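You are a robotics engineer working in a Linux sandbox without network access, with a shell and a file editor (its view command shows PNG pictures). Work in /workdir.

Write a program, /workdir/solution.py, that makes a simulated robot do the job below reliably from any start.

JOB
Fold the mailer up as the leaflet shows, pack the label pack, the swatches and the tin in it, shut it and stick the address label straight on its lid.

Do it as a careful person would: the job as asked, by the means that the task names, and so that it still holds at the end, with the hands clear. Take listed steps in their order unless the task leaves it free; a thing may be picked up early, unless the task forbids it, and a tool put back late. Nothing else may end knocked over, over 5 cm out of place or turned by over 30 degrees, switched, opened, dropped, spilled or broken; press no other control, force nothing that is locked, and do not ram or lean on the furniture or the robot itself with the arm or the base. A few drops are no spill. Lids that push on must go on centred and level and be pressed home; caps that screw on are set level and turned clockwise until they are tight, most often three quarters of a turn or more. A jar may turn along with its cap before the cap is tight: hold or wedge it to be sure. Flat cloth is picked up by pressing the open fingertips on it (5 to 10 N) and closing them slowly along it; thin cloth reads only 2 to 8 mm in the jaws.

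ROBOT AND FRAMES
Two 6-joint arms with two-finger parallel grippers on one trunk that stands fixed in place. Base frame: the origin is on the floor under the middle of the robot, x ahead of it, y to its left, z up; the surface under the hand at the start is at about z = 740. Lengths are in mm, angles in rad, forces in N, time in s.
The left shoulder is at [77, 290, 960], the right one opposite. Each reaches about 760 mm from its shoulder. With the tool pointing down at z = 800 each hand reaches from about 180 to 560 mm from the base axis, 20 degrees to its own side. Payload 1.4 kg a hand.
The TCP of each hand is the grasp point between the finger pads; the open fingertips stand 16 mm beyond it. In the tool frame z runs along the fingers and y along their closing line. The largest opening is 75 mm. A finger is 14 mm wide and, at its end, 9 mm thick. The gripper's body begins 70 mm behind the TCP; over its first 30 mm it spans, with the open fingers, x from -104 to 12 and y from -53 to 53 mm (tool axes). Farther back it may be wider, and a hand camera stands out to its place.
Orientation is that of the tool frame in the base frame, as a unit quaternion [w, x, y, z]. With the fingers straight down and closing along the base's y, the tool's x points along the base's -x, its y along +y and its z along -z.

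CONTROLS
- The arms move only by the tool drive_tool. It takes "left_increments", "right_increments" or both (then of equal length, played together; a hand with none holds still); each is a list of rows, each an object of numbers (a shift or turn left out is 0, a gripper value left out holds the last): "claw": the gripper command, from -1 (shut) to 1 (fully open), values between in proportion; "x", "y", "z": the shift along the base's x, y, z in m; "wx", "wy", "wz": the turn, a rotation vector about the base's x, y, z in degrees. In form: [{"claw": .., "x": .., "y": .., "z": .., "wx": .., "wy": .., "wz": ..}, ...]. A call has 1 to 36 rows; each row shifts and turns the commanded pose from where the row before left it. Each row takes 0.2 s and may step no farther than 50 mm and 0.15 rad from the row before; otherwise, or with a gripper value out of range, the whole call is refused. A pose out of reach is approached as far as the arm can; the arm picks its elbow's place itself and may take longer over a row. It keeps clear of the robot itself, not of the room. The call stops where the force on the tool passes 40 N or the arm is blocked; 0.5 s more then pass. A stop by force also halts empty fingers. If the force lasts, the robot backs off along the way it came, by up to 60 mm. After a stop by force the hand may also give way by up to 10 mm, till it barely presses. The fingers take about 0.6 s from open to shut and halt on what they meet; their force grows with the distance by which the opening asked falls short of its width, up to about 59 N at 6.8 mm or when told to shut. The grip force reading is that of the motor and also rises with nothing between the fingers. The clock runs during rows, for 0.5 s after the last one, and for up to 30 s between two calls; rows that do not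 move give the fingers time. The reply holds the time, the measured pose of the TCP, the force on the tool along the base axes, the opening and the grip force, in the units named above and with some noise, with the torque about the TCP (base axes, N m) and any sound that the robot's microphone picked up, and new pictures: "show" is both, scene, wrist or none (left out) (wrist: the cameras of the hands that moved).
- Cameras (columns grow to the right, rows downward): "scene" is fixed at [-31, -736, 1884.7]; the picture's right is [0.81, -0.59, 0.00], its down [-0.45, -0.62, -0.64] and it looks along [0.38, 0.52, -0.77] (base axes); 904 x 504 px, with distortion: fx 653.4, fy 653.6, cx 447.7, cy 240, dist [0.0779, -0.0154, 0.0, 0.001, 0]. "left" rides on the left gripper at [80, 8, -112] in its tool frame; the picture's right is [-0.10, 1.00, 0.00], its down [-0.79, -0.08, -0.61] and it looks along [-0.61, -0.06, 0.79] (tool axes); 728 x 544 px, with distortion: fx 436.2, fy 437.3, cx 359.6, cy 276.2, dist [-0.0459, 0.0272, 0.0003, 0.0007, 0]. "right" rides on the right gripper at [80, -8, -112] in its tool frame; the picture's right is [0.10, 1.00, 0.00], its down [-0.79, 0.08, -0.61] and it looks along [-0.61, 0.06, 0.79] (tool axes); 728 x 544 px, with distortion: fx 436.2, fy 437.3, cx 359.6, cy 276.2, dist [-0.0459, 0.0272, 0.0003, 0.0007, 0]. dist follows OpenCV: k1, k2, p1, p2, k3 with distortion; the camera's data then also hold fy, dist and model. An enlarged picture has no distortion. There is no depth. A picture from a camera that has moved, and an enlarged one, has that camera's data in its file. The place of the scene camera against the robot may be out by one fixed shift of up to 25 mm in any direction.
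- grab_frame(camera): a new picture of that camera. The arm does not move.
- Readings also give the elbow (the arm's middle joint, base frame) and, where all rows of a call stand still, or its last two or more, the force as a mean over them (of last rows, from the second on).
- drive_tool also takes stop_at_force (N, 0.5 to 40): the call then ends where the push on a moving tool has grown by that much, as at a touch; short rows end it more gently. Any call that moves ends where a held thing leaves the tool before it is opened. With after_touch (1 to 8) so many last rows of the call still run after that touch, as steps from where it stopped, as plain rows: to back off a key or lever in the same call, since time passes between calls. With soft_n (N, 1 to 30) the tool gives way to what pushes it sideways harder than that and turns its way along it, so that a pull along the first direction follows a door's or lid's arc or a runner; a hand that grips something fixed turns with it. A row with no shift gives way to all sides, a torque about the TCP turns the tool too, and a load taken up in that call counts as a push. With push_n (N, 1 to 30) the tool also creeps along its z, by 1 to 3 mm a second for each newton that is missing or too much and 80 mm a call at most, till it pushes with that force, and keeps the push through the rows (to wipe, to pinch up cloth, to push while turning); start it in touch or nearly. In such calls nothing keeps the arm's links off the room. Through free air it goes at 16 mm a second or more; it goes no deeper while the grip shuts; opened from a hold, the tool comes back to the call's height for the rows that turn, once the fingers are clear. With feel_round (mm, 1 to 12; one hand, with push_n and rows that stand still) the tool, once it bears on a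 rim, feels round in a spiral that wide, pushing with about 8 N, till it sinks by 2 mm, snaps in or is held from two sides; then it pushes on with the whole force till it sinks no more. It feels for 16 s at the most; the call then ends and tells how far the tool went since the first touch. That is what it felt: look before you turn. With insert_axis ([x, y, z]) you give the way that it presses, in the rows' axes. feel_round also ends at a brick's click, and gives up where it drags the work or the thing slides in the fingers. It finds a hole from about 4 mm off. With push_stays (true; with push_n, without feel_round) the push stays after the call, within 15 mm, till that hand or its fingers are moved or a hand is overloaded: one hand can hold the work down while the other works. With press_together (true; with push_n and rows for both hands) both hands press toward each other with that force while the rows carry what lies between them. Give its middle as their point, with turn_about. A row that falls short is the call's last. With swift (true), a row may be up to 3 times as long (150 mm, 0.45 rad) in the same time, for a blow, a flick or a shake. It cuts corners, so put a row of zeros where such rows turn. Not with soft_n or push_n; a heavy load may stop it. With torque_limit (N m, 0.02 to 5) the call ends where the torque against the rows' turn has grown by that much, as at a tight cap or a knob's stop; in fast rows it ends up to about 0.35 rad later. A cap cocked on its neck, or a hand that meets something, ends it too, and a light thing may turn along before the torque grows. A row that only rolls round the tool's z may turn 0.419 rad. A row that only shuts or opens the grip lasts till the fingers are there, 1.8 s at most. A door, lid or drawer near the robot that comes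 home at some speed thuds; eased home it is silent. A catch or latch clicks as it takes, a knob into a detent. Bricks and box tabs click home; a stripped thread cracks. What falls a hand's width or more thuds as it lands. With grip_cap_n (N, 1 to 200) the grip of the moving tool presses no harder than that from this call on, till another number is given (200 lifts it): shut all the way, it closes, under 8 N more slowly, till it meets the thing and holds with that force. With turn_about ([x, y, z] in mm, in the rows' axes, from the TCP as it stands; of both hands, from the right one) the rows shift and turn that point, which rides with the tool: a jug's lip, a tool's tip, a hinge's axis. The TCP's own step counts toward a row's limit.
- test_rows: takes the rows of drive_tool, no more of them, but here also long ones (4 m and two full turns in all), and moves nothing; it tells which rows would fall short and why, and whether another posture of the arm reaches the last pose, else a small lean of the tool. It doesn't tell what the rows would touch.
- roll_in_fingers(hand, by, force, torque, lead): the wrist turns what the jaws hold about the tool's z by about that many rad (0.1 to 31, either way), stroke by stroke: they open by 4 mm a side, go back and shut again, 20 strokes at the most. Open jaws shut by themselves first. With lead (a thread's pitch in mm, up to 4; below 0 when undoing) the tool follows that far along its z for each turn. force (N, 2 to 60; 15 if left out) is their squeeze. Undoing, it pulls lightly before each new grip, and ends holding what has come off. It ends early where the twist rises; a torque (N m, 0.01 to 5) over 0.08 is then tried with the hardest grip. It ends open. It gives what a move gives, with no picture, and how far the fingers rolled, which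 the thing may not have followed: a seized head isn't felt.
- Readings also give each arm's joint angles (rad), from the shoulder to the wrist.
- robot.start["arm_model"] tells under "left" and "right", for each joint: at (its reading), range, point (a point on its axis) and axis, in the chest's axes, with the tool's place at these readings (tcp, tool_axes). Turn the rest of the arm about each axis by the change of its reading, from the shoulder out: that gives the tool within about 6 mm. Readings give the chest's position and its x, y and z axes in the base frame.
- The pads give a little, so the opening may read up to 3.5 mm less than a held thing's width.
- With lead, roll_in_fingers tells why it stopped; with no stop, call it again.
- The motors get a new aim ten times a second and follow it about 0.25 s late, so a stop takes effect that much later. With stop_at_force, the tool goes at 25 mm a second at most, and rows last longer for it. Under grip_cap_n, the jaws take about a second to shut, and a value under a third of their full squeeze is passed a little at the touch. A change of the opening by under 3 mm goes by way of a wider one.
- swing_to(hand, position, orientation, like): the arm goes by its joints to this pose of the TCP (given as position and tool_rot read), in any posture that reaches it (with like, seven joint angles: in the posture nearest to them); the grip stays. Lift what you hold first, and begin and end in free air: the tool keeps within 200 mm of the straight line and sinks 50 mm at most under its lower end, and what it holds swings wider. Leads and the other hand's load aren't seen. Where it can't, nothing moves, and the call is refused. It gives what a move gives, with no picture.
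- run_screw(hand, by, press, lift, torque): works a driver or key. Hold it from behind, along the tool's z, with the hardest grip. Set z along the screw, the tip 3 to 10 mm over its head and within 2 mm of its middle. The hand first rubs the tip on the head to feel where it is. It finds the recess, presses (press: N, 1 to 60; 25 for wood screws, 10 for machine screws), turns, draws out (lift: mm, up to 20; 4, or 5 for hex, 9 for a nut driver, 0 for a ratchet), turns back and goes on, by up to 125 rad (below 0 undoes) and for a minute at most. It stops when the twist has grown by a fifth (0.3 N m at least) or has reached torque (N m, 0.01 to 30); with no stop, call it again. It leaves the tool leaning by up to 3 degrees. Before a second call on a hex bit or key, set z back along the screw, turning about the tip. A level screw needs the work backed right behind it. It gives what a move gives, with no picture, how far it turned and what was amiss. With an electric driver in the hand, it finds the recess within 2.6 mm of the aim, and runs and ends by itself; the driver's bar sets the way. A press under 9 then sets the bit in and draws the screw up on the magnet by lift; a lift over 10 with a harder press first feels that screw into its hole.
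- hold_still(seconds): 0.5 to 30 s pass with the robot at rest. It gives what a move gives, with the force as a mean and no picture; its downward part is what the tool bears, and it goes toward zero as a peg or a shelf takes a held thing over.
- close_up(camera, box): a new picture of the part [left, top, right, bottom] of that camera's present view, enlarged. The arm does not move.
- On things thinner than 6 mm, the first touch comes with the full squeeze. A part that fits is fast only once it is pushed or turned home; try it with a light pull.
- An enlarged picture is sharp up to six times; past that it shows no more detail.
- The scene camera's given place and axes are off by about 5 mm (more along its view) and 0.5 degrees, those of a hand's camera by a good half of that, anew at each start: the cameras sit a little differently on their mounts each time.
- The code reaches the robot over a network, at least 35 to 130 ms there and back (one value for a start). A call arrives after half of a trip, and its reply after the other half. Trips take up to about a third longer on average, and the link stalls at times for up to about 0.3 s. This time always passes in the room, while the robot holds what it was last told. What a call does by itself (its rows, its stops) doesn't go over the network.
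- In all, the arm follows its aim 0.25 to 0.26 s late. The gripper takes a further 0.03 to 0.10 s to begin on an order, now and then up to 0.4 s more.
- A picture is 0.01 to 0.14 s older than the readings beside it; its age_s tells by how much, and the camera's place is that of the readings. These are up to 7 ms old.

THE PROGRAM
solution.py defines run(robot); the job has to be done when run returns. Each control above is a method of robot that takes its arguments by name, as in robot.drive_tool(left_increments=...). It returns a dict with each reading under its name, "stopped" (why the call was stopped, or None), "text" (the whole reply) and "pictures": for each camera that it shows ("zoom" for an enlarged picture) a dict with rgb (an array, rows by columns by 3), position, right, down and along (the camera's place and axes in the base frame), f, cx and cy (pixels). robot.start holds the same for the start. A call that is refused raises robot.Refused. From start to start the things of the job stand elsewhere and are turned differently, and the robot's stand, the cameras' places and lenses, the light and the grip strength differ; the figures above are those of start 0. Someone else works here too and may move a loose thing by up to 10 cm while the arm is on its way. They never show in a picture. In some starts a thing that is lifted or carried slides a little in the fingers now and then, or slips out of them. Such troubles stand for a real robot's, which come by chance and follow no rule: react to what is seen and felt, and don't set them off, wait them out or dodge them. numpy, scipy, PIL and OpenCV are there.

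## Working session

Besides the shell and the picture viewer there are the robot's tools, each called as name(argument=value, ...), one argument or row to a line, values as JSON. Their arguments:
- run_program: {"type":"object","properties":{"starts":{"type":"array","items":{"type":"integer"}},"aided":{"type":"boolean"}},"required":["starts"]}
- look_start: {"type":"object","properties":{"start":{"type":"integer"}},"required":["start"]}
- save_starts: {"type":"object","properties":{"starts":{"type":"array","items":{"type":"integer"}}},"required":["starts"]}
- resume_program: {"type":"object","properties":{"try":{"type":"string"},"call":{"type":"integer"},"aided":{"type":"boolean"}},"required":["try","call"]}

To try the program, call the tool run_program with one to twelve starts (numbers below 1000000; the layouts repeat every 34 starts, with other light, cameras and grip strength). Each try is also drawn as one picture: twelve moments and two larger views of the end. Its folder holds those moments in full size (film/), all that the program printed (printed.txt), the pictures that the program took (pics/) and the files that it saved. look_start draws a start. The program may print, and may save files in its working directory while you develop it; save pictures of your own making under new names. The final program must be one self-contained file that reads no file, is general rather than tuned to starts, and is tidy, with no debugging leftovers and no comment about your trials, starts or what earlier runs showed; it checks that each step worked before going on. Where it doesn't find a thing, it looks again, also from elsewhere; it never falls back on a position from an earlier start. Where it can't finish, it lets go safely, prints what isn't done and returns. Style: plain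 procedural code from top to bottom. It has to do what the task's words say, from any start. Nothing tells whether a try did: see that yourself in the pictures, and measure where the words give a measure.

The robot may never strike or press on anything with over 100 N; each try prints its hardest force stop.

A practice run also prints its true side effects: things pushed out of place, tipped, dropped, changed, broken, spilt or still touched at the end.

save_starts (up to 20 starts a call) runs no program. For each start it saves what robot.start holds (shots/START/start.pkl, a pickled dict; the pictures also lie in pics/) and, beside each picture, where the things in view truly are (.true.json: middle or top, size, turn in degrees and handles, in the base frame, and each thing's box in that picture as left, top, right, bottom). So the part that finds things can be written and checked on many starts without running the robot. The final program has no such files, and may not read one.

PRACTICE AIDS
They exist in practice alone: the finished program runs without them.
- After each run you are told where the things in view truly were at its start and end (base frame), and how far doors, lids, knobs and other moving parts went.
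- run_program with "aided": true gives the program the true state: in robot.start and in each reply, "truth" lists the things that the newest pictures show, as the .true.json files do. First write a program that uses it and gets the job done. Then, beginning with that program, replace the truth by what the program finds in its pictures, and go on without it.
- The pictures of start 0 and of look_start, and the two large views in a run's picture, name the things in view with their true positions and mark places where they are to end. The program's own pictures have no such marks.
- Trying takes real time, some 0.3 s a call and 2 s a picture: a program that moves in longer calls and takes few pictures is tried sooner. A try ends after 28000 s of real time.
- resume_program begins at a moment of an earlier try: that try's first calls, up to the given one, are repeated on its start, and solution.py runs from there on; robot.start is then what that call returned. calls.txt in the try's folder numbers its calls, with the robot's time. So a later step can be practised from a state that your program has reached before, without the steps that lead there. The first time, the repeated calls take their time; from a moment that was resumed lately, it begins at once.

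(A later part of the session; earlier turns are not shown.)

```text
truly, parts that move: mailer front wall turns from 90 (shut) to 0 (open) degrees: 0 at the start, 0 to 156.2 on the way, 88.6 at the end; mailer left front ear turns from 90 (shut) to 0 (open) degrees: -0 at the start, -61.1 to 172 on the way, 89.5 at the end; mailer left inner wall turns from 90 (shut) to 0 (open) degrees: 0 at the start, -0.1 to 129.6 on the way, 103.4 at the end; mailer left wall top turns from 90 (shut) to 0 (open) degrees: -0 at the start, -1.1 to 83.3 on the way, 76.8 at the end; mailer right front ear turns from 90 (shut) to 0 (open) degrees: -0 at the start, -57 to 170.2 on the way, 89.5 at the end; mailer left outer wall turns from 90 (shut) to 0 (open) degrees: -0 at the start, -0.2 to 90.4 on the way, 89.8 at the end; mailer left back ear turns from 90 (shut) to 0 (open) degrees: 0 at the start, 0 to 172 on the way, 89.6 at the end; mailer right outer wall turns from 90 (shut) to 0 (open) degrees: -0 at the start, -0.1 to 90.5 on the way, 89.8 at the end
The mailer is folded, packed, shut and labelled.

start 226: the program ran to its end; ended at 1235 s after 693 calls; force stops 0; side effects: none; picture: runs/105_start226/film.png
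truly, at the start (base frame, mm): mailer middle [446.0, -28.0, 741.0], turned 153.0 degrees; label pack middle [492.0, 183.0, 748.0], turned -113.0 degrees; mailer inside top [445.0, -32.0, 743.0], turned 153.0 degrees; swatches middle [419.0, 288.0, 748.0], turned 114.0 degrees; tin middle [391.0, -359.0, 748.0], turned -179.0 degrees; address label middle [551.0, -434.0, 815.0], turned -93.0 degrees; mailer right inner wall middle [270.0, 64.0, 741.0], turned to -0.0 degrees (shut 90.0, open 0.0); mailer right wall top middle [300.0, 48.0, 741.0], turned to -0.0 degrees (shut 90.0, open 0.0); mailer right outer wall middle [331.0, 32.0, 741.0], turned to -0.0 degrees (shut 90.0, open 0.0); mailer tuck flap middle [324.0, -263.0, 741.0], turned to -0.0 degrees (shut 90.0, open 0.0); mailer lid middle [364.0, -187.0, 741.0], turned to -0.0 degrees (shut 90.0, open 0.0); mailer right front ear middle [380.0, 107.0, 741.0], turned to -0.0 degrees (shut 90.0, open 0.0); mailer right lid wing middle [265.0, -137.0, 741.0], turned to 0.0 degrees (shut 90.0, open 0.0); mailer right back ear middle [298.0, -51.0, 741.0], turned to 0.0 degrees (shut 90.0, open 0.0); mailer left lid wing middle [461.0, -239.0, 741.0], turned to 0.0 degrees (shut 90.0, open 0.0); mailer back wall middle [405.0, -109.0, 741.0], turned to -0.0 degrees (shut 90.0, open 0.0)
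truly, at the end (base frame, mm): mailer middle [424.0, -15.0, 741.0], turned -73.0 degrees; address label middle [430.0, -41.0, 804.0], turned -74.0 degrees; mailer right wall top middle [452.0, -106.0, 805.0], turned to 79.5 degrees (shut 90.0, open 0.0); mailer left wall top middle [397.0, 76.0, 805.0], turned to 79.5 degrees (shut 90.0, open 0.0); mailer right outer wall middle [453.0, -110.0, 773.0], turned to 89.7 degrees (shut 90.0, open 0.0); mailer right inner wall middle [451.0, -103.0, 775.0], turned to 100.8 degrees (shut 90.0, open 0.0); mailer left outer wall middle [396.0, 79.0, 773.0], turned to 89.7 degrees (shut 90.0, open 0.0); mailer left inner wall middle [398.0, 73.0, 775.0], turned to 100.5 degrees (shut 90.0, open 0.0); mailer left lid wing middle [400.0, 69.0, 779.0], turned to 88.2 degrees (shut 90.0, open 0.0); mailer front wall middle [368.0, -32.0, 773.0], turned to 89.3 degrees (shut 90.0, open 0.0); mailer tuck flap middle [372.0, -31.0, 772.0], turned to 92.9 degrees (shut 90.0, open 0.0); mailer lid middle [425.0, -15.0, 802.0], turned to 91.1 degrees (shut 90.0, open 0.0); label feeder middle [582.0, -436.0, 777.0], turned -93.0 degrees; mailer back wall middle [480.0, 1.0, 773.0], turned to 91.2 degrees (shut 90.0, open 0.0)
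truly, parts that move: mailer right inner wall turns from 90 (shut) to 0 (open) degrees: -0 at the start, -0.2 to 134.9 on the way, 100.8 at the end; mailer right wall top turns from 90 (shut) to 0 (open) degrees: -0 at the start, -0.5 to 86.5 on the way, 79.5 at the end; mailer right outer wall turns from 90 (shut) to 0 (open) degrees: -0 at the start, -0.2 to 90.5 on the way, 89.7 at the end; mailer tuck flap turns from 90 (shut) to 0 (open) degrees: -0 at the start, -0.5 to 158.6 on the way, 92.9 at the end; mailer lid turns from 90 (shut) to 0 (open) degrees: -0 at the start, -9 to 98.2 on the way, 91.1 at the end; mailer right front ear turns from 90 (shut) to 0 (open) degrees: -0 at the start, -62.3 to 172 on the way, 89.5 at the end; mailer right lid wing turns from 90 (shut) to 0 (open) degrees: 0 at the start, -4 to 89.7 on the way, 87.9 at the end; mailer right back ear turns from 90 (shut) to 0 (open) degrees: 0 at the start, 0 to 172 on the way, 89.5 at the end
The mailer is folded, packed, shut and labelled.

start 227: the program ran to its end; ended at 1278 s after 672 calls; force stops 1, the hardest at 40 N; side effects: none; picture: runs/105_start227/film.png
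truly, at the start (base frame, mm): mailer middle [379.0, -79.0, 741.0], turned -129.0 degrees; label pack middle [464.0, 377.0, 748.0], turned -35.0 degrees; mailer inside top [382.0, -82.0, 743.0], turned -129.0 degrees; swatches middle [354.0, 178.0, 748.0], turned 138.0 degrees; tin middle [413.0, -434.0, 748.0], turned 171.0 degrees; address label middle [596.0, -376.0, 815.0], turned -54.0 degrees; mailer front wall middle [309.0, -22.0, 741.0], turned to 0.0 degrees (shut 90.0, open 0.0); mailer left front ear middle [387.0, 71.0, 741.0], turned to -0.0 degrees (shut 90.0, open 0.0); mailer right outer wall middle [296.0, -180.0, 741.0], turned to -0.0 degrees (shut 90.0, open 0.0); mailer right wall top middle [274.0, -207.0, 741.0], turned to -0.0 degrees (shut 90.0, open 0.0); mailer right front ear middle [233.0, -116.0, 741.0], turned to -0.0 degrees (shut 90.0, open 0.0); mailer right inner wall middle [253.0, -233.0, 741.0], turned to 0.0 degrees (shut 90.0, open 0.0); mailer right back ear middle [371.0, -230.0, 741.0], turned to 0.0 degrees (shut 90.0, open 0.0); mailer left outer wall middle [461.0, 21.0, 741.0], turned to -0.0 degrees (shut 90.0, open 0.0); mailer left wall top middle [483.0, 48.0, 741.0], turned to 0.0 degrees (shut 90.0, open 0.0); mailer back wall middle [449.0, -137.0, 741.0], turned to -0.0 degrees (shut 90.0, open 0.0)
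truly, at the end (base frame, mm): mailer middle [432.0, -7.0, 741.0], turned -73.0 degrees; address label middle [440.0, -23.0, 804.0], turned -74.0 degrees; mailer right wall top middle [459.0, -99.0, 805.0], turned to 75.7 degrees (shut 90.0, open 0.0); mailer right front ear middle [428.0, -108.0, 772.0], turned to 89.6 degrees (shut 90.0, open 0.0); mailer left wall top middle [405.0, 84.0, 805.0], turned to 76.6 degrees (shut 90.0, open 0.0); mailer right outer wall middle [460.0, -102.0, 773.0], turned to 89.8 degrees (shut 90.0, open 0.0); mailer right inner wall middle [459.0, -96.0, 775.0], turned to 104.5 degrees (shut 90.0, open 0.0); mailer left outer wall middle [404.0, 87.0, 773.0], turned to 89.7 degrees (shut 90.0, open 0.0); mailer left inner wall middle [406.0, 80.0, 775.0], turned to 102.6 degrees (shut 90.0, open 0.0); mailer front wall middle [376.0, -24.0, 773.0], turned to 89.7 degrees (shut 90.0, open 0.0); mailer tuck flap middle [380.0, -23.0, 772.0], turned to 85.2 degrees (shut 90.0, open 0.0); mailer lid middle [436.0, -6.0, 802.0], turned to 94.1 degrees (shut 90.0, open 0.0); label feeder middle [621.0, -358.0, 777.0], turned -54.0 degrees; mailer back wall middle [490.0, 10.0, 773.0], turned to 88.2 degrees (shut 90.0, open 0.0); leaflet middle [752.0, 269.0, 873.0], turned -97.0 degrees
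truly, parts that move: mailer front wall turns from 90 (shut) to 0 (open) degrees: 0 at the start, 0 to 157.4 on the way, 89.7 at the end; mailer left front ear turns from 90 (shut) to 0 (open) degrees: -0 at the start, -60.1 to 171.1 on the way, 89.5 at the end; mailer right outer wall turns from 90 (shut) to 0 (open) degrees: -0 at the start, -0.1 to 90.5 on the way, 89.8 at the end; mailer right wall top turns from 90 (shut) to 0 (open) degrees: -0 at the start, -0.1 to 81.8 on the way, 75.7 at the end; mailer right front ear turns from 90 (shut) to 0 (open) degrees: -0 at the start, -65.2 to 172 on the way, 89.6 at the end; mailer right inner wall turns from 90 (shut) to 0 (open) degrees: 0 at the start, -0.2 to 136.6 on the way, 104.5 at the end; mailer right back ear turns from 90 (shut) to 0 (open) degrees: 0 at the start, 0 to 172 on the way, 89.5 at the end; mailer left outer wall turns from 90 (shut) to 0 (open) degrees: -0 at the start, -0.1 to 90.4 on the way, 89.7 at the end
The mailer is folded, packed, shut and labelled.

start 228: the program ran to its end; ended at 1289 s after 702 calls; force stops 1, the hardest at 40 N; side effects: none; picture: runs/105_start228/film.png
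truly, at the start (base frame, mm): mailer middle [404.0, -56.0, 741.0], turned -75.0 degrees; label pack middle [346.0, 363.0, 748.0], turned -174.0 degrees; mailer inside top [408.0, -55.0, 743.0], turned -75.0 degrees; swatches middle [390.0, 259.0, 748.0], turned -158.0 degrees; tin middle [315.0, -488.0, 748.0], turned -48.0 degrees; address label middle [619.0, -315.0, 815.0], turned -96.0 degrees; mailer left front ear middle [286.0, 37.0, 741.0], turned to -0.0 degrees (shut 90.0, open 0.0); mailer left outer wall middle [369.0, 70.0, 741.0], turned to -0.0 degrees (shut 90.0, open 0.0); mailer left wall top middle [360.0, 103.0, 741.0], turned to 0.0 degrees (shut 90.0, open 0.0); mailer left inner wall middle [351.0, 136.0, 741.0], turned to 0.0 degrees (shut 90.0, open 0.0); mailer front wall middle [317.0, -80.0, 741.0], turned to 0.0 degrees (shut 90.0, open 0.0); mailer right front ear middle [350.0, -196.0, 741.0], turned to -0.0 degrees (shut 90.0, open 0.0); mailer left back ear middle [458.0, 85.0, 741.0], turned to 0.0 degrees (shut 90.0, open 0.0); mailer right outer wall middle [439.0, -181.0, 741.0], turned to -0.0 degrees (shut 90.0, open 0.0); mailer right wall top middle [448.0, -215.0, 741.0], turned to 0.0 degrees (shut 90.0, open 0.0); mailer back wall middle [491.0, -32.0, 741.0], turned to -0.0 degrees (shut 90.0, open 0.0)
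truly, at the end (base frame, mm): mailer middle [415.0, -11.0, 741.0], turned -77.0 degrees; address label middle [430.0, -35.0, 804.0], turned -77.0 degrees; mailer right wall top middle [437.0, -103.0, 805.0], turned to 77.3 degrees (shut 90.0, open 0.0); mailer right front ear middle [402.0, -111.0, 775.0], turned to 89.9 degrees (shut 90.0, open 0.0); mailer right outer wall middle [438.0, -106.0, 773.0], turned to 89.7 degrees (shut 90.0, open 0.0); mailer right inner wall middle [436.0, -99.0, 775.0], turned to 101.9 degrees (shut 90.0, open 0.0); mailer left wall top middle [393.0, 82.0, 805.0], turned to 76.4 degrees (shut 90.0, open 0.0); mailer left outer wall middle [392.0, 85.0, 773.0], turned to 89.7 degrees (shut 90.0, open 0.0); mailer left front ear middle [357.0, 73.0, 775.0], turned to 89.9 degrees (shut 90.0, open 0.0); mailer left inner wall middle [394.0, 78.0, 775.0], turned to 102.7 degrees (shut 90.0, open 0.0); mailer left back ear middle [428.0, 90.0, 775.0], turned to 89.8 degrees (shut 90.0, open 0.0); mailer front wall middle [354.0, -25.0, 772.0], turned to 82.9 degrees (shut 90.0, open 0.0); mailer tuck flap middle [371.0, -21.0, 773.0], turned to 93.9 degrees (shut 90.0, open 0.0); mailer lid middle [424.0, -8.0, 803.0], turned to 98.4 degrees (shut 90.0, open 0.0); label feeder middle [650.0, -318.0, 777.0], turned -96.0 degrees; mailer back wall middle [476.0, 4.0, 773.0], turned to 83.1 degrees (shut 90.0, open 0.0)
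truly, parts that move: mailer left front ear turns from 90 (shut) to 0 (open) degrees: -0 at the start, -59.4 to 172 on the way, 89.9 at the end; mailer left outer wall turns from 90 (shut) to 0 (open) degrees: -0 at the start, -0.2 to 90.5 on the way, 89.7 at the end; mailer left wall top turns from 90 (shut) to 0 (open) degrees: 0 at the start, 0 to 80.6 on the way, 76.4 at the end; mailer left inner wall turns from 90 (shut) to 0 (open) degrees: 0 at the start, -0.1 to 129.9 on the way, 102.7 at the end; mailer front wall turns from 90 (shut) to 0 (open) degrees: 0 at the start, 0 to 157.3 on the way, 82.9 at the end; mailer right front ear turns from 90 (shut) to 0 (open) degrees: -0 at the start, -63.4 to 172 on the way, 89.9 at the end; mailer left back ear turns from 90 (shut) to 0 (open) degrees: 0 at the start, 0 to 172 on the way, 89.8 at the end; mailer right outer wall turns from 90 (shut) to 0 (open) degrees: -0 at the start, -0.2 to 90.5 on the way, 89.7 at the end
The mailer is folded, packed, shut and labelled.

start 229: the program ran to its end; ended at 1243 s after 702 calls; force stops 0; side effects: none; picture: runs/105_start229/film.png
truly, at the start (base frame, mm): mailer middle [468.0, -81.0, 741.0], turned -71.0 degrees; label pack middle [528.0, 247.0, 748.0], turned -123.0 degrees; mailer inside top [472.0, -80.0, 743.0], turned -71.0 degrees; swatches middle [633.0, 225.0, 748.0], turned -53.0 degrees; tin middle [465.0, -340.0, 748.0], turned 47.0 degrees; address label middle [708.0, -465.0, 815.0], turned -65.0 degrees; mailer right front ear middle [423.0, -225.0, 741.0], turned to -0.0 degrees (shut 90.0, open 0.0); mailer front wall middle [383.0, -111.0, 741.0], turned to 0.0 degrees (shut 90.0, open 0.0); mailer right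 outer wall middle [510.0, -204.0, 741.0], turned to -0.0 degrees (shut 90.0, open 0.0); mailer right wall top middle [522.0, -237.0, 741.0], turned to 0.0 degrees (shut 90.0, open 0.0); mailer right inner wall middle [533.0, -269.0, 741.0], turned to 0.0 degrees (shut 90.0, open 0.0); mailer right back ear middle [592.0, -166.0, 741.0], turned to 0.0 degrees (shut 90.0, open 0.0); mailer left front ear middle [344.0, 4.0, 741.0], turned to -0.0 degrees (shut 90.0, open 0.0); mailer back wall middle [553.0, -51.0, 741.0], turned to -0.0 degrees (shut 90.0, open 0.0); mailer left outer wall middle [425.0, 42.0, 741.0], turned to -0.0 degrees (shut 90.0, open 0.0); mailer left wall top middle [414.0, 75.0, 741.0], turned to 0.0 degrees (shut 90.0, open 0.0)
truly, at the end (base frame, mm): mailer middle [427.0, -23.0, 741.0], turned -75.0 degrees; address label middle [430.0, -48.0, 805.0], turned -76.0 degrees; mailer right wall top middle [451.0, -115.0, 805.0], turned to 77.3 degrees (shut 90.0, open 0.0); mailer left wall top middle [403.0, 70.0, 805.0], turned to 78.7 degrees (shut 90.0, open 0.0); mailer right outer wall middle [452.0, -118.0, 773.0], turned to 89.7 degrees (shut 90.0, open 0.0); mailer right lid wing middle [449.0, -107.0, 780.0], turned to 88.3 degrees (shut 90.0, open 0.0); mailer right inner wall middle [450.0, -111.0, 775.0], turned to 102.7 degrees (shut 90.0, open 0.0); mailer left outer wall middle [402.0, 73.0, 773.0], turned to 89.7 degrees (shut 90.0, open 0.0); mailer left inner wall middle [404.0, 66.0, 775.0], turned to 100.6 degrees (shut 90.0, open 0.0); mailer front wall middle [370.0, -37.0, 773.0], turned to 89.6 degrees (shut 90.0, open 0.0); mailer tuck flap middle [376.0, -36.0, 775.0], turned to 97.6 degrees (shut 90.0, open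 0.0); mailer lid middle [428.0, -22.0, 804.0], turned to 89.9 degrees (shut 90.0, open 0.0); mailer back wall middle [484.0, -8.0, 773.0], turned to 91.0 degrees (shut 90.0, open 0.0)
truly, parts that move: mailer right front ear turns from 90 (shut) to 0 (open) degrees: -0 at the start, -62.5 to 172 on the way, 89.6 at the end; mailer front wall turns from 90 (shut) to 0 (open) degrees: 0 at the start, 0 to 158.2 on the way, 89.6 at the end; mailer right outer wall turns from 90 (shut) to 0 (open) degrees: -0 at the start, -0.2 to 90.5 on the way, 89.7 at the end; mailer right wall top turns from 90 (shut) to 0 (open) degrees: 0 at the start, 0 to 84.4 on the way, 77.3 at the end; mailer right inner wall turns from 90 (shut) to 0 (open) degrees: 0 at the start, -0.3 to 132.6 on the way, 102.7 at the end; mailer right back ear turns from 90 (shut) to 0 (open) degrees: 0 at the start, 0 to 172 on the way, 89.6 at the end; mailer left front ear turns from 90 (shut) to 0 (open) degrees: -0 at the start, -68.2 to 172 on the way, 89.5 at the end; mailer back wall turns from 90 (shut) to 0 (open) degrees: -0 at the start, -0.1 to 92.3 on the way, 91 at the end
The mailer is folded, packed, shut and labelled.

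start 230: the program ran to its end; ended at 1227 s after 676 calls; force stops 0; side effects: none; picture: runs/105_start230/film.png
truly, at the start (base frame, mm): mailer middle [348.0, 82.0, 741.0], turned -118.0 degrees; label pack middle [424.0, 370.0, 748.0], turned -30.0 degrees; mailer inside top [352.0, 80.0, 743.0], turned -118.0 degrees; swatches middle [270.0, 390.0, 748.0], turned 76.0 degrees; tin middle [368.0, -191.0, 748.0], turned 6.0 degrees; address label middle [545.0, -348.0, 815.0], turned -58.0 degrees; mailer right wall top middle [270.0, -63.0, 741.0], turned to 0.0 degrees (shut 90.0, open 0.0); mailer right back ear middle [369.0, -67.0, 741.0], turned to 0.0 degrees (shut 90.0, open 0.0); mailer right outer wall middle [287.0, -33.0, 741.0], turned to -0.0 degrees (shut 90.0, open 0.0); mailer right inner wall middle [254.0, -94.0, 741.0], turned to 0.0 degrees (shut 90.0, open 0.0); mailer right lid wing middle [454.0, -101.0, 741.0], turned to 0.0 degrees (shut 90.0, open 0.0); mailer right front ear middle [212.0, 17.0, 741.0], turned to -0.0 degrees (shut 90.0, open 0.0); mailer back wall middle [428.0, 38.0, 741.0], turned to -0.0 degrees (shut 90.0, open 0.0); mailer left front ear middle [328.0, 231.0, 741.0], turned to -0.0 degrees (shut 90.0, open 0.0); mailer left wall top middle [427.0, 227.0, 741.0], turned to 0.0 degrees (shut 90.0, open 0.0); mailer left outer wall middle [410.0, 196.0, 741.0], turned to -0.0 degrees (shut 90.0, open 0.0)
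truly, at the end (base frame, mm): mailer middle [425.0, -23.0, 741.0], turned -77.0 degrees; address label middle [431.0, -41.0, 804.0], turned -77.0 degrees; mailer right wall top middle [446.0, -116.0, 805.0], turned to 80.0 degrees (shut 90.0, open 0.0); mailer right front ear middle [414.0, -123.0, 772.0], turned to 89.5 degrees (shut 90.0, open 0.0); mailer left wall top middle [404.0, 69.0, 805.0], turned to 80.5 degrees (shut 90.0, open 0.0); mailer right outer wall middle [447.0, -119.0, 773.0], turned to 89.7 degrees (shut 90.0, open 0.0); mailer right inner wall middle [445.0, -113.0, 775.0], turned to 100.4 degrees (shut 90.0, open 0.0); mailer left outer wall middle [403.0, 73.0, 773.0], turned to 89.7 degrees (shut 90.0, open 0.0); mailer left inner wall middle [404.0, 66.0, 775.0], turned to 99.6 degrees (shut 90.0, open 0.0); label feeder middle [571.0, -332.0, 777.0], turned -58.0 degrees; mailer front wall middle [367.0, -37.0, 773.0], turned to 89.1 degrees (shut 90.0, open 0.0); mailer tuck flap middle [371.0, -36.0, 772.0], turned to 85.5 degrees (shut 90.0, open 0.0); mailer lid middle [428.0, -23.0, 802.0], turned to 93.8 degrees (shut 90.0, open 0.0); mailer back wall middle [483.0, -10.0, 773.0], turned to 88.4 degrees (shut 90.0, open 0.0); leaflet middle [701.0, 347.0, 873.0], turned -87.0 degrees
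truly, parts that move: mailer right wall top turns from 90 (shut) to 0 (open) degrees: 0 at the start, -0.4 to 84.3 on the way, 80 at the end; mailer right back ear turns from 90 (shut) to 0 (open) degrees: 0 at the start, 0 to 172 on the way, 89.5 at the end; mailer right outer wall turns from 90 (shut) to 0 (open) degrees: -0 at the start, -0.2 to 90.5 on the way, 89.7 at the end; mailer right inner wall turns from 90 (shut) to 0 (open) degrees: 0 at the start, 0 to 131.8 on the way, 100.4 at the end; mailer right lid wing turns from 90 (shut) to 0 (open) degrees: 0 at the start, -3.9 to 90.8 on the way, 87.9 at the end; mailer right front ear turns from 90 (shut) to 0 (open) degrees: -0 at the start, -65.7 to 171.9 on the way, 89.5 at the end; mailer back wall turns from 90 (shut) to 0 (open) degrees: -0 at the start, -0.1 to 92.3 on the way, 88.4 at the end; mailer left front ear turns from 90 (shut) to 0 (open) degrees: -0 at the start, -59.5 to 172 on the way, 89.5 at the end
The mailer is folded, packed, shut and labelled.

start 231: the program ran to its end; ended at 1301 s after 691 calls; force stops 0; side effects: none; picture: runs/105_start231/film.png
truly, at the start (base frame, mm): mailer middle [467.0, -5.0, 741.0], turned -88.0 degrees; label pack middle [401.0, 305.0, 748.0], turned 94.0 degrees; mailer inside top [471.0, -5.0, 743.0], turned -88.0 degrees; swatches middle [504.0, 362.0, 748.0], turned 69.0 degrees; tin middle [632.0, -188.0, 748.0], turned 120.0 degrees; address label middle [564.0, -365.0, 815.0], turned -116.0 degrees; mailer left front ear middle [372.0, 112.0, 741.0], turned to -0.0 degrees (shut 90.0, open 0.0); mailer left inner wall middle [458.0, 194.0, 741.0], turned to 0.0 degrees (shut 90.0, open 0.0); mailer left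 wall top middle [460.0, 160.0, 741.0], turned to 0.0 degrees (shut 90.0, open 0.0); mailer left outer wall middle [461.0, 125.0, 741.0], turned to -0.0 degrees (shut 90.0, open 0.0); mailer front wall middle [376.0, -9.0, 741.0], turned to 0.0 degrees (shut 90.0, open 0.0); mailer left back ear middle [551.0, 120.0, 741.0], turned to 0.0 degrees (shut 90.0, open 0.0); label feeder middle [592.0, -378.0, 777.0], turned -116.0 degrees; mailer back wall middle [557.0, -1.0, 741.0], turned to -0.0 degrees (shut 90.0, open 0.0); mailer left lid wing middle [642.0, 113.0, 741.0], turned to 0.0 degrees (shut 90.0, open 0.0); mailer right front ear middle [383.0, -130.0, 741.0], turned to -0.0 degrees (shut 90.0, open 0.0)
truly, at the end (base frame, mm): mailer middle [435.0, 2.0, 741.0], turned -75.0 degrees; address label middle [451.0, -17.0, 804.0], turned -75.0 degrees; mailer left wall top middle [410.0, 94.0, 805.0], turned to 79.4 degrees (shut 90.0, open 0.0); mailer right wall top middle [460.0, -90.0, 805.0], turned to 81.4 degrees (shut 90.0, open 0.0); mailer right front ear middle [428.0, -98.0, 772.0], turned to 89.5 degrees (shut 90.0, open 0.0); mailer left outer wall middle [409.0, 97.0, 773.0], turned to 89.6 degrees (shut 90.0, open 0.0); mailer left inner wall middle [411.0, 90.0, 775.0], turned to 99.8 degrees (shut 90.0, open 0.0); mailer left back ear middle [445.0, 103.0, 774.0], turned to 89.5 degrees (shut 90.0, open 0.0); mailer right outer wall middle [460.0, -93.0, 773.0], turned to 89.6 degrees (shut 90.0, open 0.0); mailer right inner wall middle [459.0, -86.0, 775.0], turned to 97.9 degrees (shut 90.0, open 0.0); label feeder middle [592.0, -378.0, 777.0], turned -116.0 degrees; mailer front wall middle [378.0, -13.0, 773.0], turned to 89.9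 degrees (shut 90.0, open 0.0); mailer tuck flap middle [391.0, -10.0, 772.0], turned to 94.5 degrees (shut 90.0, open 0.0); mailer lid middle [443.0, 4.0, 802.0], turned to 98.4 degrees (shut 90.0, open 0.0); mailer back wall middle [495.0, 19.0, 773.0], turned to 83.5 degrees (shut 90.0, open 0.0)
truly, parts that move: mailer left front ear turns from 90 (shut) to 0 (open) degrees: -0 at the start, -51.1 to 171.2 on the way, 89.5 at the end; mailer left inner wall turns from 90 (shut) to 0 (open) degrees: 0 at the start, -0.1 to 128.8 on the way, 99.8 at the end; mailer left wall top turns from 90 (shut) to 0 (open) degrees: 0 at the start, -0.3 to 82.7 on the way, 79.4 at the end; mailer left outer wall turns from 90 (shut) to 0 (open) degrees: -0 at the start, -0.2 to 90.5 on the way, 89.6 at the end; mailer front wall turns from 90 (shut) to 0 (open) degrees: 0 at the start, 0 to 154.1 on the way, 89.9 at the end; mailer left back ear turns from 90 (shut) to 0 (open) degrees: 0 at the start, 0 to 172 on the way, 89.5 at the end; mailer back wall turns from 90 (shut) to 0 (open) degrees: -0 at the start, -0.1 to 92.3 on the way, 83.5 at the end; mailer left lid wing turns from 90 (shut) to 0 (open) degrees: 0 at the start, -3.1 to 95.6 on the way, 89 at the end
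The mailer is folded, packed, shut and labelled.
```

```bash
cd /workdir; ls; grep -n "def fold_tuck" -A75 src/e_lid.py
```

```text
__pycache__
dr
l2
l3
last
lg
mk
ov
pics
runs
shots
sl
solution.py
solution_v1_12of12.py
solution_v2.py
solution_v3.py
src
src_ctx10a
src_ctx11a
src_ctx12a
src_ctx13a
src_ctx14a
src_ctx15a
src_ctx16a
src_ctx17a
src_ctx17b
src_ctx18a
src_ctx18b
src_ctx18c
src_ctx7a
src_ctx8a
src_ctx9a
start0
tools
v
70:def fold_tuck(job):
71-    """The left hand holds the lid across a wing. The right one pushes the tuck over with one
72-    finger and squeezes it against the lid."""
73-    left, right = job.arms
74-    lid = panel_pose("lid", job.angles) @ shift(0, 236.4, CARD / 2) @ turn(X, -90)
75-
76-    def way(angle, radius, opening, pressing=1):
77-        along, normal = direction(Y, 90 + angle), direction(Y, 180 + angle)
78-        finger = along * radius - normal * CARD / 2 + Y * np.interp(angle, [70, 110], [6.5, 0])
79-        pose = (shift(*finger + 18 * X) @ turn(X, np.interp(angle, [0, 50, 100], [24, 14, 0]))
80-                @ hand(Y * opening / 2 + 4 * Z, 180, 36 * X))
81-        return placed(job, lid @ pose, opening, lid[:3, :3] @ normal * pressing * spring(164, max(angle, 0)) / radius)
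82-
83-    def squeezing(forward, opening, press=0):
84-        return placed(job, lid @ hand((18, -forward, -29), 180, 36 * X), opening, -press * Z)
85-
86-    grip = job.box @ lid @ hand((-75, 0, -46), 0, -68 * X)
87-    path = [way(-20, 46, 0), way(-5, 43, 0), way(25, 45, 0, 1.4), way(45, 52, 0, 1.6), way(60, 49, 0, 1.5),
88-            way(65, 45, 20, 1.3), way(70, 42, 40), way(76, 40, 60), way(95, 38, 60), way(115, 37, 60), way(133, 36, 60)]
89-    left.opening, right.opening = 48, 0
90-    swing(job, left, grip @ shift(z=-85), right, shift(0, -140, 45) @ path[0].pose)
91-    move(job, left, grip, right, [shift(z=40) @ path[0].pose, path[0].pose], within=2.5, grip_cap_n=200)
92-    move(job, left, [point(grip, 0), point(grip), point(grip, push=-4 * Z), point(grip, push=-8 * Z)])
93-    MARK(job,'held',left,right)
94-    move(job, right, path[1:4], speed=70)
95-    MARK(job,'stretch',left,right)
96-    for force in (1.5, 3, 4.5, 6, 7.5):
97-        if (carry(right.pose, TIP * Z) - carry(right.goal, TIP * Z)) @ job.box[:3, 1] < 5:
98-            break
99-        move(job, right, [point(path[3].pose, push=path[3].push - force * job.box[:3, 1])] * 2)
100-        MARK(job,f'more {force}',right)
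101-    for stretch in (path[4:5], path[5:]):
102-        move(job, right, stretch, speed=70)
103-        MARK(job,'stretch',left,right)
104-    move(job, right, [squeezing(10, 44, 2), squeezing(6, 28, 2), squeezing(4, 21, 2)])
105-    depth = -carry(inverse(job.box @ lid) @ right.pose, TIP * Z)[2]
106-    LOG('depth',round(depth,1))
107-    move(job, right, [squeezing(4, np.clip(0.53 * depth - 2.5, 7, 17), 2)] * 3)
108-    MARK(job,'squeezed',left,right)
109-    away = way(85, 38, 60, 0)
110-    move(job, right, [squeezing(6, 28), squeezing(12, 50), way(133, 36, 60, 0), way(110, 37, 60, 0), away,
111-                      shift(z=40) @ away.pose, shift(0, -160, 40) @ away.pose])
112-    move(job, left, [point(grip), point(grip, 36), point(grip), grip @ shift(z=-75)])
113-    return {"tuck": 82, "lid": 0, ("wing", -1): 0, ("wing", 1): 0}
114-
115-
116-def tucked_in(lid):
117-    """The angles to expect of a lid that is down or nearly so: the front wall holds its tuck flap in."""
118-    return {"lid": lid, "tuck": 95}
119-
120-
121-def push_lid(job):
122-    """The open jaws straddle the lid's front edge, which draws the tuck in as the lid goes down."""
123-    right = job.arms[1]
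124-
125-    def way(rise, opening, force, gap=0.0):
126-        lid = panel_pose("lid", {"back": job.angles["back"], "lid": 180 - job.angles["back"] - rise})
127-        tilt = np.interp(rise, [0, 16, 24], [0, 22, 28]) if rise < 24 else 52 - rise
128-        pose = turn(X, tilt) @ hand((0, 0, 0), 180, 22 * X)
129-        corner = carry(pose, (0, 0, TIP)) + carry(turn(X, tilt), (-6.5, opening / 2, -2.6))
130-        return placed(job, shift(*carry(lid, (0, 206, -gap)) - corner) @ pose, opening, (0, 0.3 * force, -force))
131-
132-    rise = max(42, 180 - job.angles["back"] - job.angles["lid"])
133-    right.opening = 56
134-    swing(job, right, shift(0, -130, 50) @ way(rise, 56, 0, 12).pose)
135-    move(job, right, [shift(z=35) @ way(rise, 56, 0, 12).pose, way(rise, 56, 0, 12)], within=2)
136-    for opening in (26, 21, 17):
137-        move(job, right, [way(rise - 2, 46, 0.5), way(39, opening + 5, 1.5), way(34, opening, 2)], speed=50)
138-        MARK(job,34,right)
139-        if right.pose[2, 3] - right.goal[2, 3] > 12:
140-            raise Trouble("the wings have caught on the side walls")
141-        move(job, right, [way(27, opening, 2.5), way(20, opening, 3)], speed=40)
142-        MARK(job,20,right)
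143-        if right.pose[2, 3] - right.goal[2, 3] < 5.5:
144-            break
145-        move(job, right, [way(30, opening, 1), way(38, 46, 0.5), way(rise, 56, 0)], speed=40)
```

```bash
cd /workdir; cat dr; cat mk; ls tries 2>/dev/null | tail -20; wc -l src/*.py solution.py; cmp solution.py solution_v3.py
```

```text
#!/bin/bash
cd /workdir; export OMP_NUM_THREADS=1
for n in "$@"; do (JOB=/workdir/v/job$n.pkl python3 -W ignore tools/dry.py $n 2>&1 | grep -E '!!|EXC|time|rror|Trouble' | sed 's/STAGES.//' | tail -12 > /tmp/dr$n.txt) & done; wait
for n in "$@"; do echo "# $n"; cat /tmp/dr$n.txt; done
#!/bin/bash
# ./mk = dev build, ./mk final = the program alone
cd /workdir; python3 - "$1" <<'P'
import sys,glob,re
s=''.join(open(f).read().strip('\n')+'\n\n\n' for f in sorted(glob.glob('src/[a-w]_*.py'))).rstrip()+'\n'
if sys.argv[1]=='final': s=''.join(l for l in s.splitlines(True) if not re.match(r'\s*(LOG|MARK|CHECK|LAB|SIDE)\(',l))
else: s+=open('src/dev.py').read()
open('solution.py','w').write(s)
P
   348 src/a_core.py
    59 src/b_card.py
   286 src/b_vis.py
   111 src/b_wthings.py
   170 src/b_x_state.py
   189 src/c_act.py
    93 src/c_plan.py
   178 src/c_things.py
   382 src/d_fold.py
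   184 src/dev.py
   172 src/e_lid.py
   194 src/f_label.py
   154 src/g_main.py
  2307 solution.py
  4827 total
```

```bash
cd /workdir; ls runs | tail -30; cat runs/105_start215/printed.txt; tail -30 runs/105_start215/calls.txt; cat src/c_plan.py
```

```text
103_start204
103_start205
103_start206
103_start207
103_start208
103_start209
103_start210
103_start211
104_start212
104_start213
104_start214
104_start215
104_start216
104_start217
104_start218
104_start219
104_start220
104_start221
105_start213
105_start215
105_start222
105_start223
105_start224
105_start225
105_start226
105_start227
105_start228
105_start229
105_start230
105_start231
Trouble: the right hand cannot reach [ 485. -189.  982.].
Giving up: the mailer could not be made out. Not done: shut it, stick the address label on.
533 949.0 s drive_tool
534 951.0 s drive_tool
535 952.7 s drive_tool
536 953.5 s swing_to
537 954.2 s swing_to
538 955.1 s drive_tool
539 956.5 s drive_tool
540 957.3 s swing_to
541 958.0 s swing_to
542 958.8 s drive_tool
543 959.7 s swing_to
544 960.5 s swing_to
545 962.6 s drive_tool
546 963.7 s swing_to
547 964.6 s swing_to
548 967.5 s drive_tool
549 968.9 s hold_still
550 968.9 s grab_frame
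551 969.0 s grab_frame
552 978.7 s drive_tool
553 980.0 s hold_still
554 980.1 s grab_frame
555 980.2 s grab_frame
556 982.5 s drive_tool
557 983.9 s hold_still
558 983.9 s grab_frame
559 984.1 s grab_frame
560 1010.0 s swing_to
561 1010.7 s swing_to
562 1012.7 s drive_tool
# ---------------------------------------------------------------- where to work

PACKED = {"label pack": SimpleNamespace(hand=0, down=-40, final=(-42, 14), heading=90, lean=27),
          "swatches": SimpleNamespace(hand=0, down=22, final=(1, 14), heading=90, lean=27),
          "tin": SimpleNamespace(hand=1, down=53, final=(53, 5), heading=180, lean=0)}
RIM = edge_points([OUTLINE], 0, 14)[0]
HANDS_AT_SIDES = edge_points([np.array(mirrored([(310, -100), (322, -10), (322, 111), (250, 118), (248, 194)]))],
                             0, 14)[0]
HANDS_AT_EARS = np.array([(-125, -110, 0), (125, -110, 0)])
HAND_AT_FRONT = np.array([(x, -222, 0) for x in (50, 90, 130, 170)])


def distances(mask):
    """Each cell's distance from a mask, negative within it."""
    outside, inside = (cv2.distanceTransform(part.astype(np.uint8), cv2.DIST_L2, 5) for part in (~mask, mask))
    return (outside - inside) * STEP


def value_at(plan, points):
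    cells = plan_cell(points, STEP)
    return plan[np.clip(cells[..., 1], 0, plan.shape[0] - 1), np.clip(cells[..., 0], 0, plan.shape[1] - 1)]


def covered(poses, outline):
    mask = np.zeros(floor_plan(STEP).shape[:2], np.uint8)
    for pose in poses:
        cv2.fillPoly(mask, [plan_cell(carry(pose, np.c_[outline, np.zeros(len(outline))]), STEP)], 1)
    return mask > 0


def rectangle(half_width, near, far):
    return np.array([(-half_width, near), (half_width, near), (half_width, far), (-half_width, far)])


def plan_places(job, views):
    """Choose three places clear of all that stands on the table: to fold the front wall, to fold the
    sides, and to pack and shut the mailer."""
    table, job.edge = map_table(job, views)
    plan = floor_plan(STEP)
    loose = np.array([job.things[name][:3, 3] for name in PACKED])
    blocked = (table == 0) & (plan[..., 0] > job.edge + 40)
    blocked &= np.linalg.norm(plan[:, :, None] - loose, axis=-1).min(-1) > 68
    blocked = cv2.morphologyEx(blocked.astype(np.uint8), cv2.MORPH_OPEN, np.ones((5, 5), np.uint8)) > 0
    job.clearance = distances(blocked | covered([job.things["address label"]], rectangle(65, -30, 90)))

    def cost(poses, points, margin):
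        points = np.vstack([carry(pose, points) for pose in poses])
        return np.max(np.maximum(margin - value_at(job.clearance, points), 0))

    def sweep(first):
        turned = flat(*carry(first, MIDDLE)[:2], yaw_of(job.box) + np.clip(
            wrap(yaw_of(first) - yaw_of(job.box)), -45, 45)) @ shift(*-MIDDLE)
        return course(job.box, turned)[1:] + course(turned, first, count=12)

    def cost_of_sides(place):
        x, y, yaw = place
        nearest = carry(flat(*place), HANDS_AT_EARS)[:, 0].min()
        return (1.5 * cost([flat(*place)], np.vstack([RIM, HANDS_AT_SIDES]), 20)
                + 2 * max(0, job.edge + 72 - x) + 1.5 * max(0, 248 - nearest)
                + abs(x - 390) / 10 + abs(y + 15) / 15 + abs(yaw + 94) / 2)

    def cost_of_front(choice):
        first, bulge = choice
        knocks = (cost([first], np.vstack([RIM, HAND_AT_FRONT * (first[0, 0], 1, 0)]), 25)
                  + 0.5 * cost(sweep(first), RIM, 20) + cost(course(first, job.second, bulge, 13), RIM, 15))
        return (knocks + 2 * max(0, job.edge + 75 - first[0, 3]) + abs(wrap(yaw_of(first) - yaw_of(job.box))) / 7
                + bulge / 10 + np.linalg.norm(carry(first, MIDDLE)[:2] - (400, 0)) / 12)

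    job.second = flat(*min(((x, y, yaw) for x in range(365, 416, 10) for y in range(-70, 91, 10)
                            for yaw in (-100, -94, -88, -82)), key=cost_of_sides))
    job.first, job.bulge = min(((flat(x, y, yaw) @ shift(*-MIDDLE), bulge) for x in range(370, 441, 15)
                                for y in range(-80, 81, 20) for yaw in (0, 180) for bulge in (0, 25, 50)),
                               key=cost_of_front)
    job.third = flat(np.clip(job.edge + 64, 385, 405), 0, -90)
    job.swept = distances(covered(sweep(job.first) + course(job.first, job.second, job.bulge, 13), OUTLINE)
                          | covered([job.second], rectangle(262, -20, 50))
                          | covered([job.third], rectangle(195, -60, 200)))
    sideways = [pose[1, 3] for pose in job.things.values()]
    job.sides = min(-335, *sideways), max(335, *sideways)


def parking_spot(job, arm, name):
    """A place on the table within easy reach, away from the mailer's way and from the other things."""
    plan = floor_plan(STEP)
    reach = np.linalg.norm(plan[..., :2] - arm.points[0][:2], axis=-1)
    others = np.min([np.linalg.norm(plan - job.things[other][:3, 3], axis=-1) for other in PACKED if other != name], 0)
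    room = np.minimum.reduce([job.swept - 45, job.clearance - 75, others - 85, np.full(reach.shape, 40)])
    allowed = ((abs(reach - 365) < 90) & (plan[..., 0] > max(330, job.edge + 50)) & (plan[..., 1] * arm.side > 0)
               & (plan[..., 1] > job.sides[0]) & (plan[..., 1] < job.sides[1]))
    worth = room - np.linalg.norm(plan - job.things[name][:3, 3], axis=-1) / 40
    return plan[allowed][np.argmax(worth[allowed])]
```

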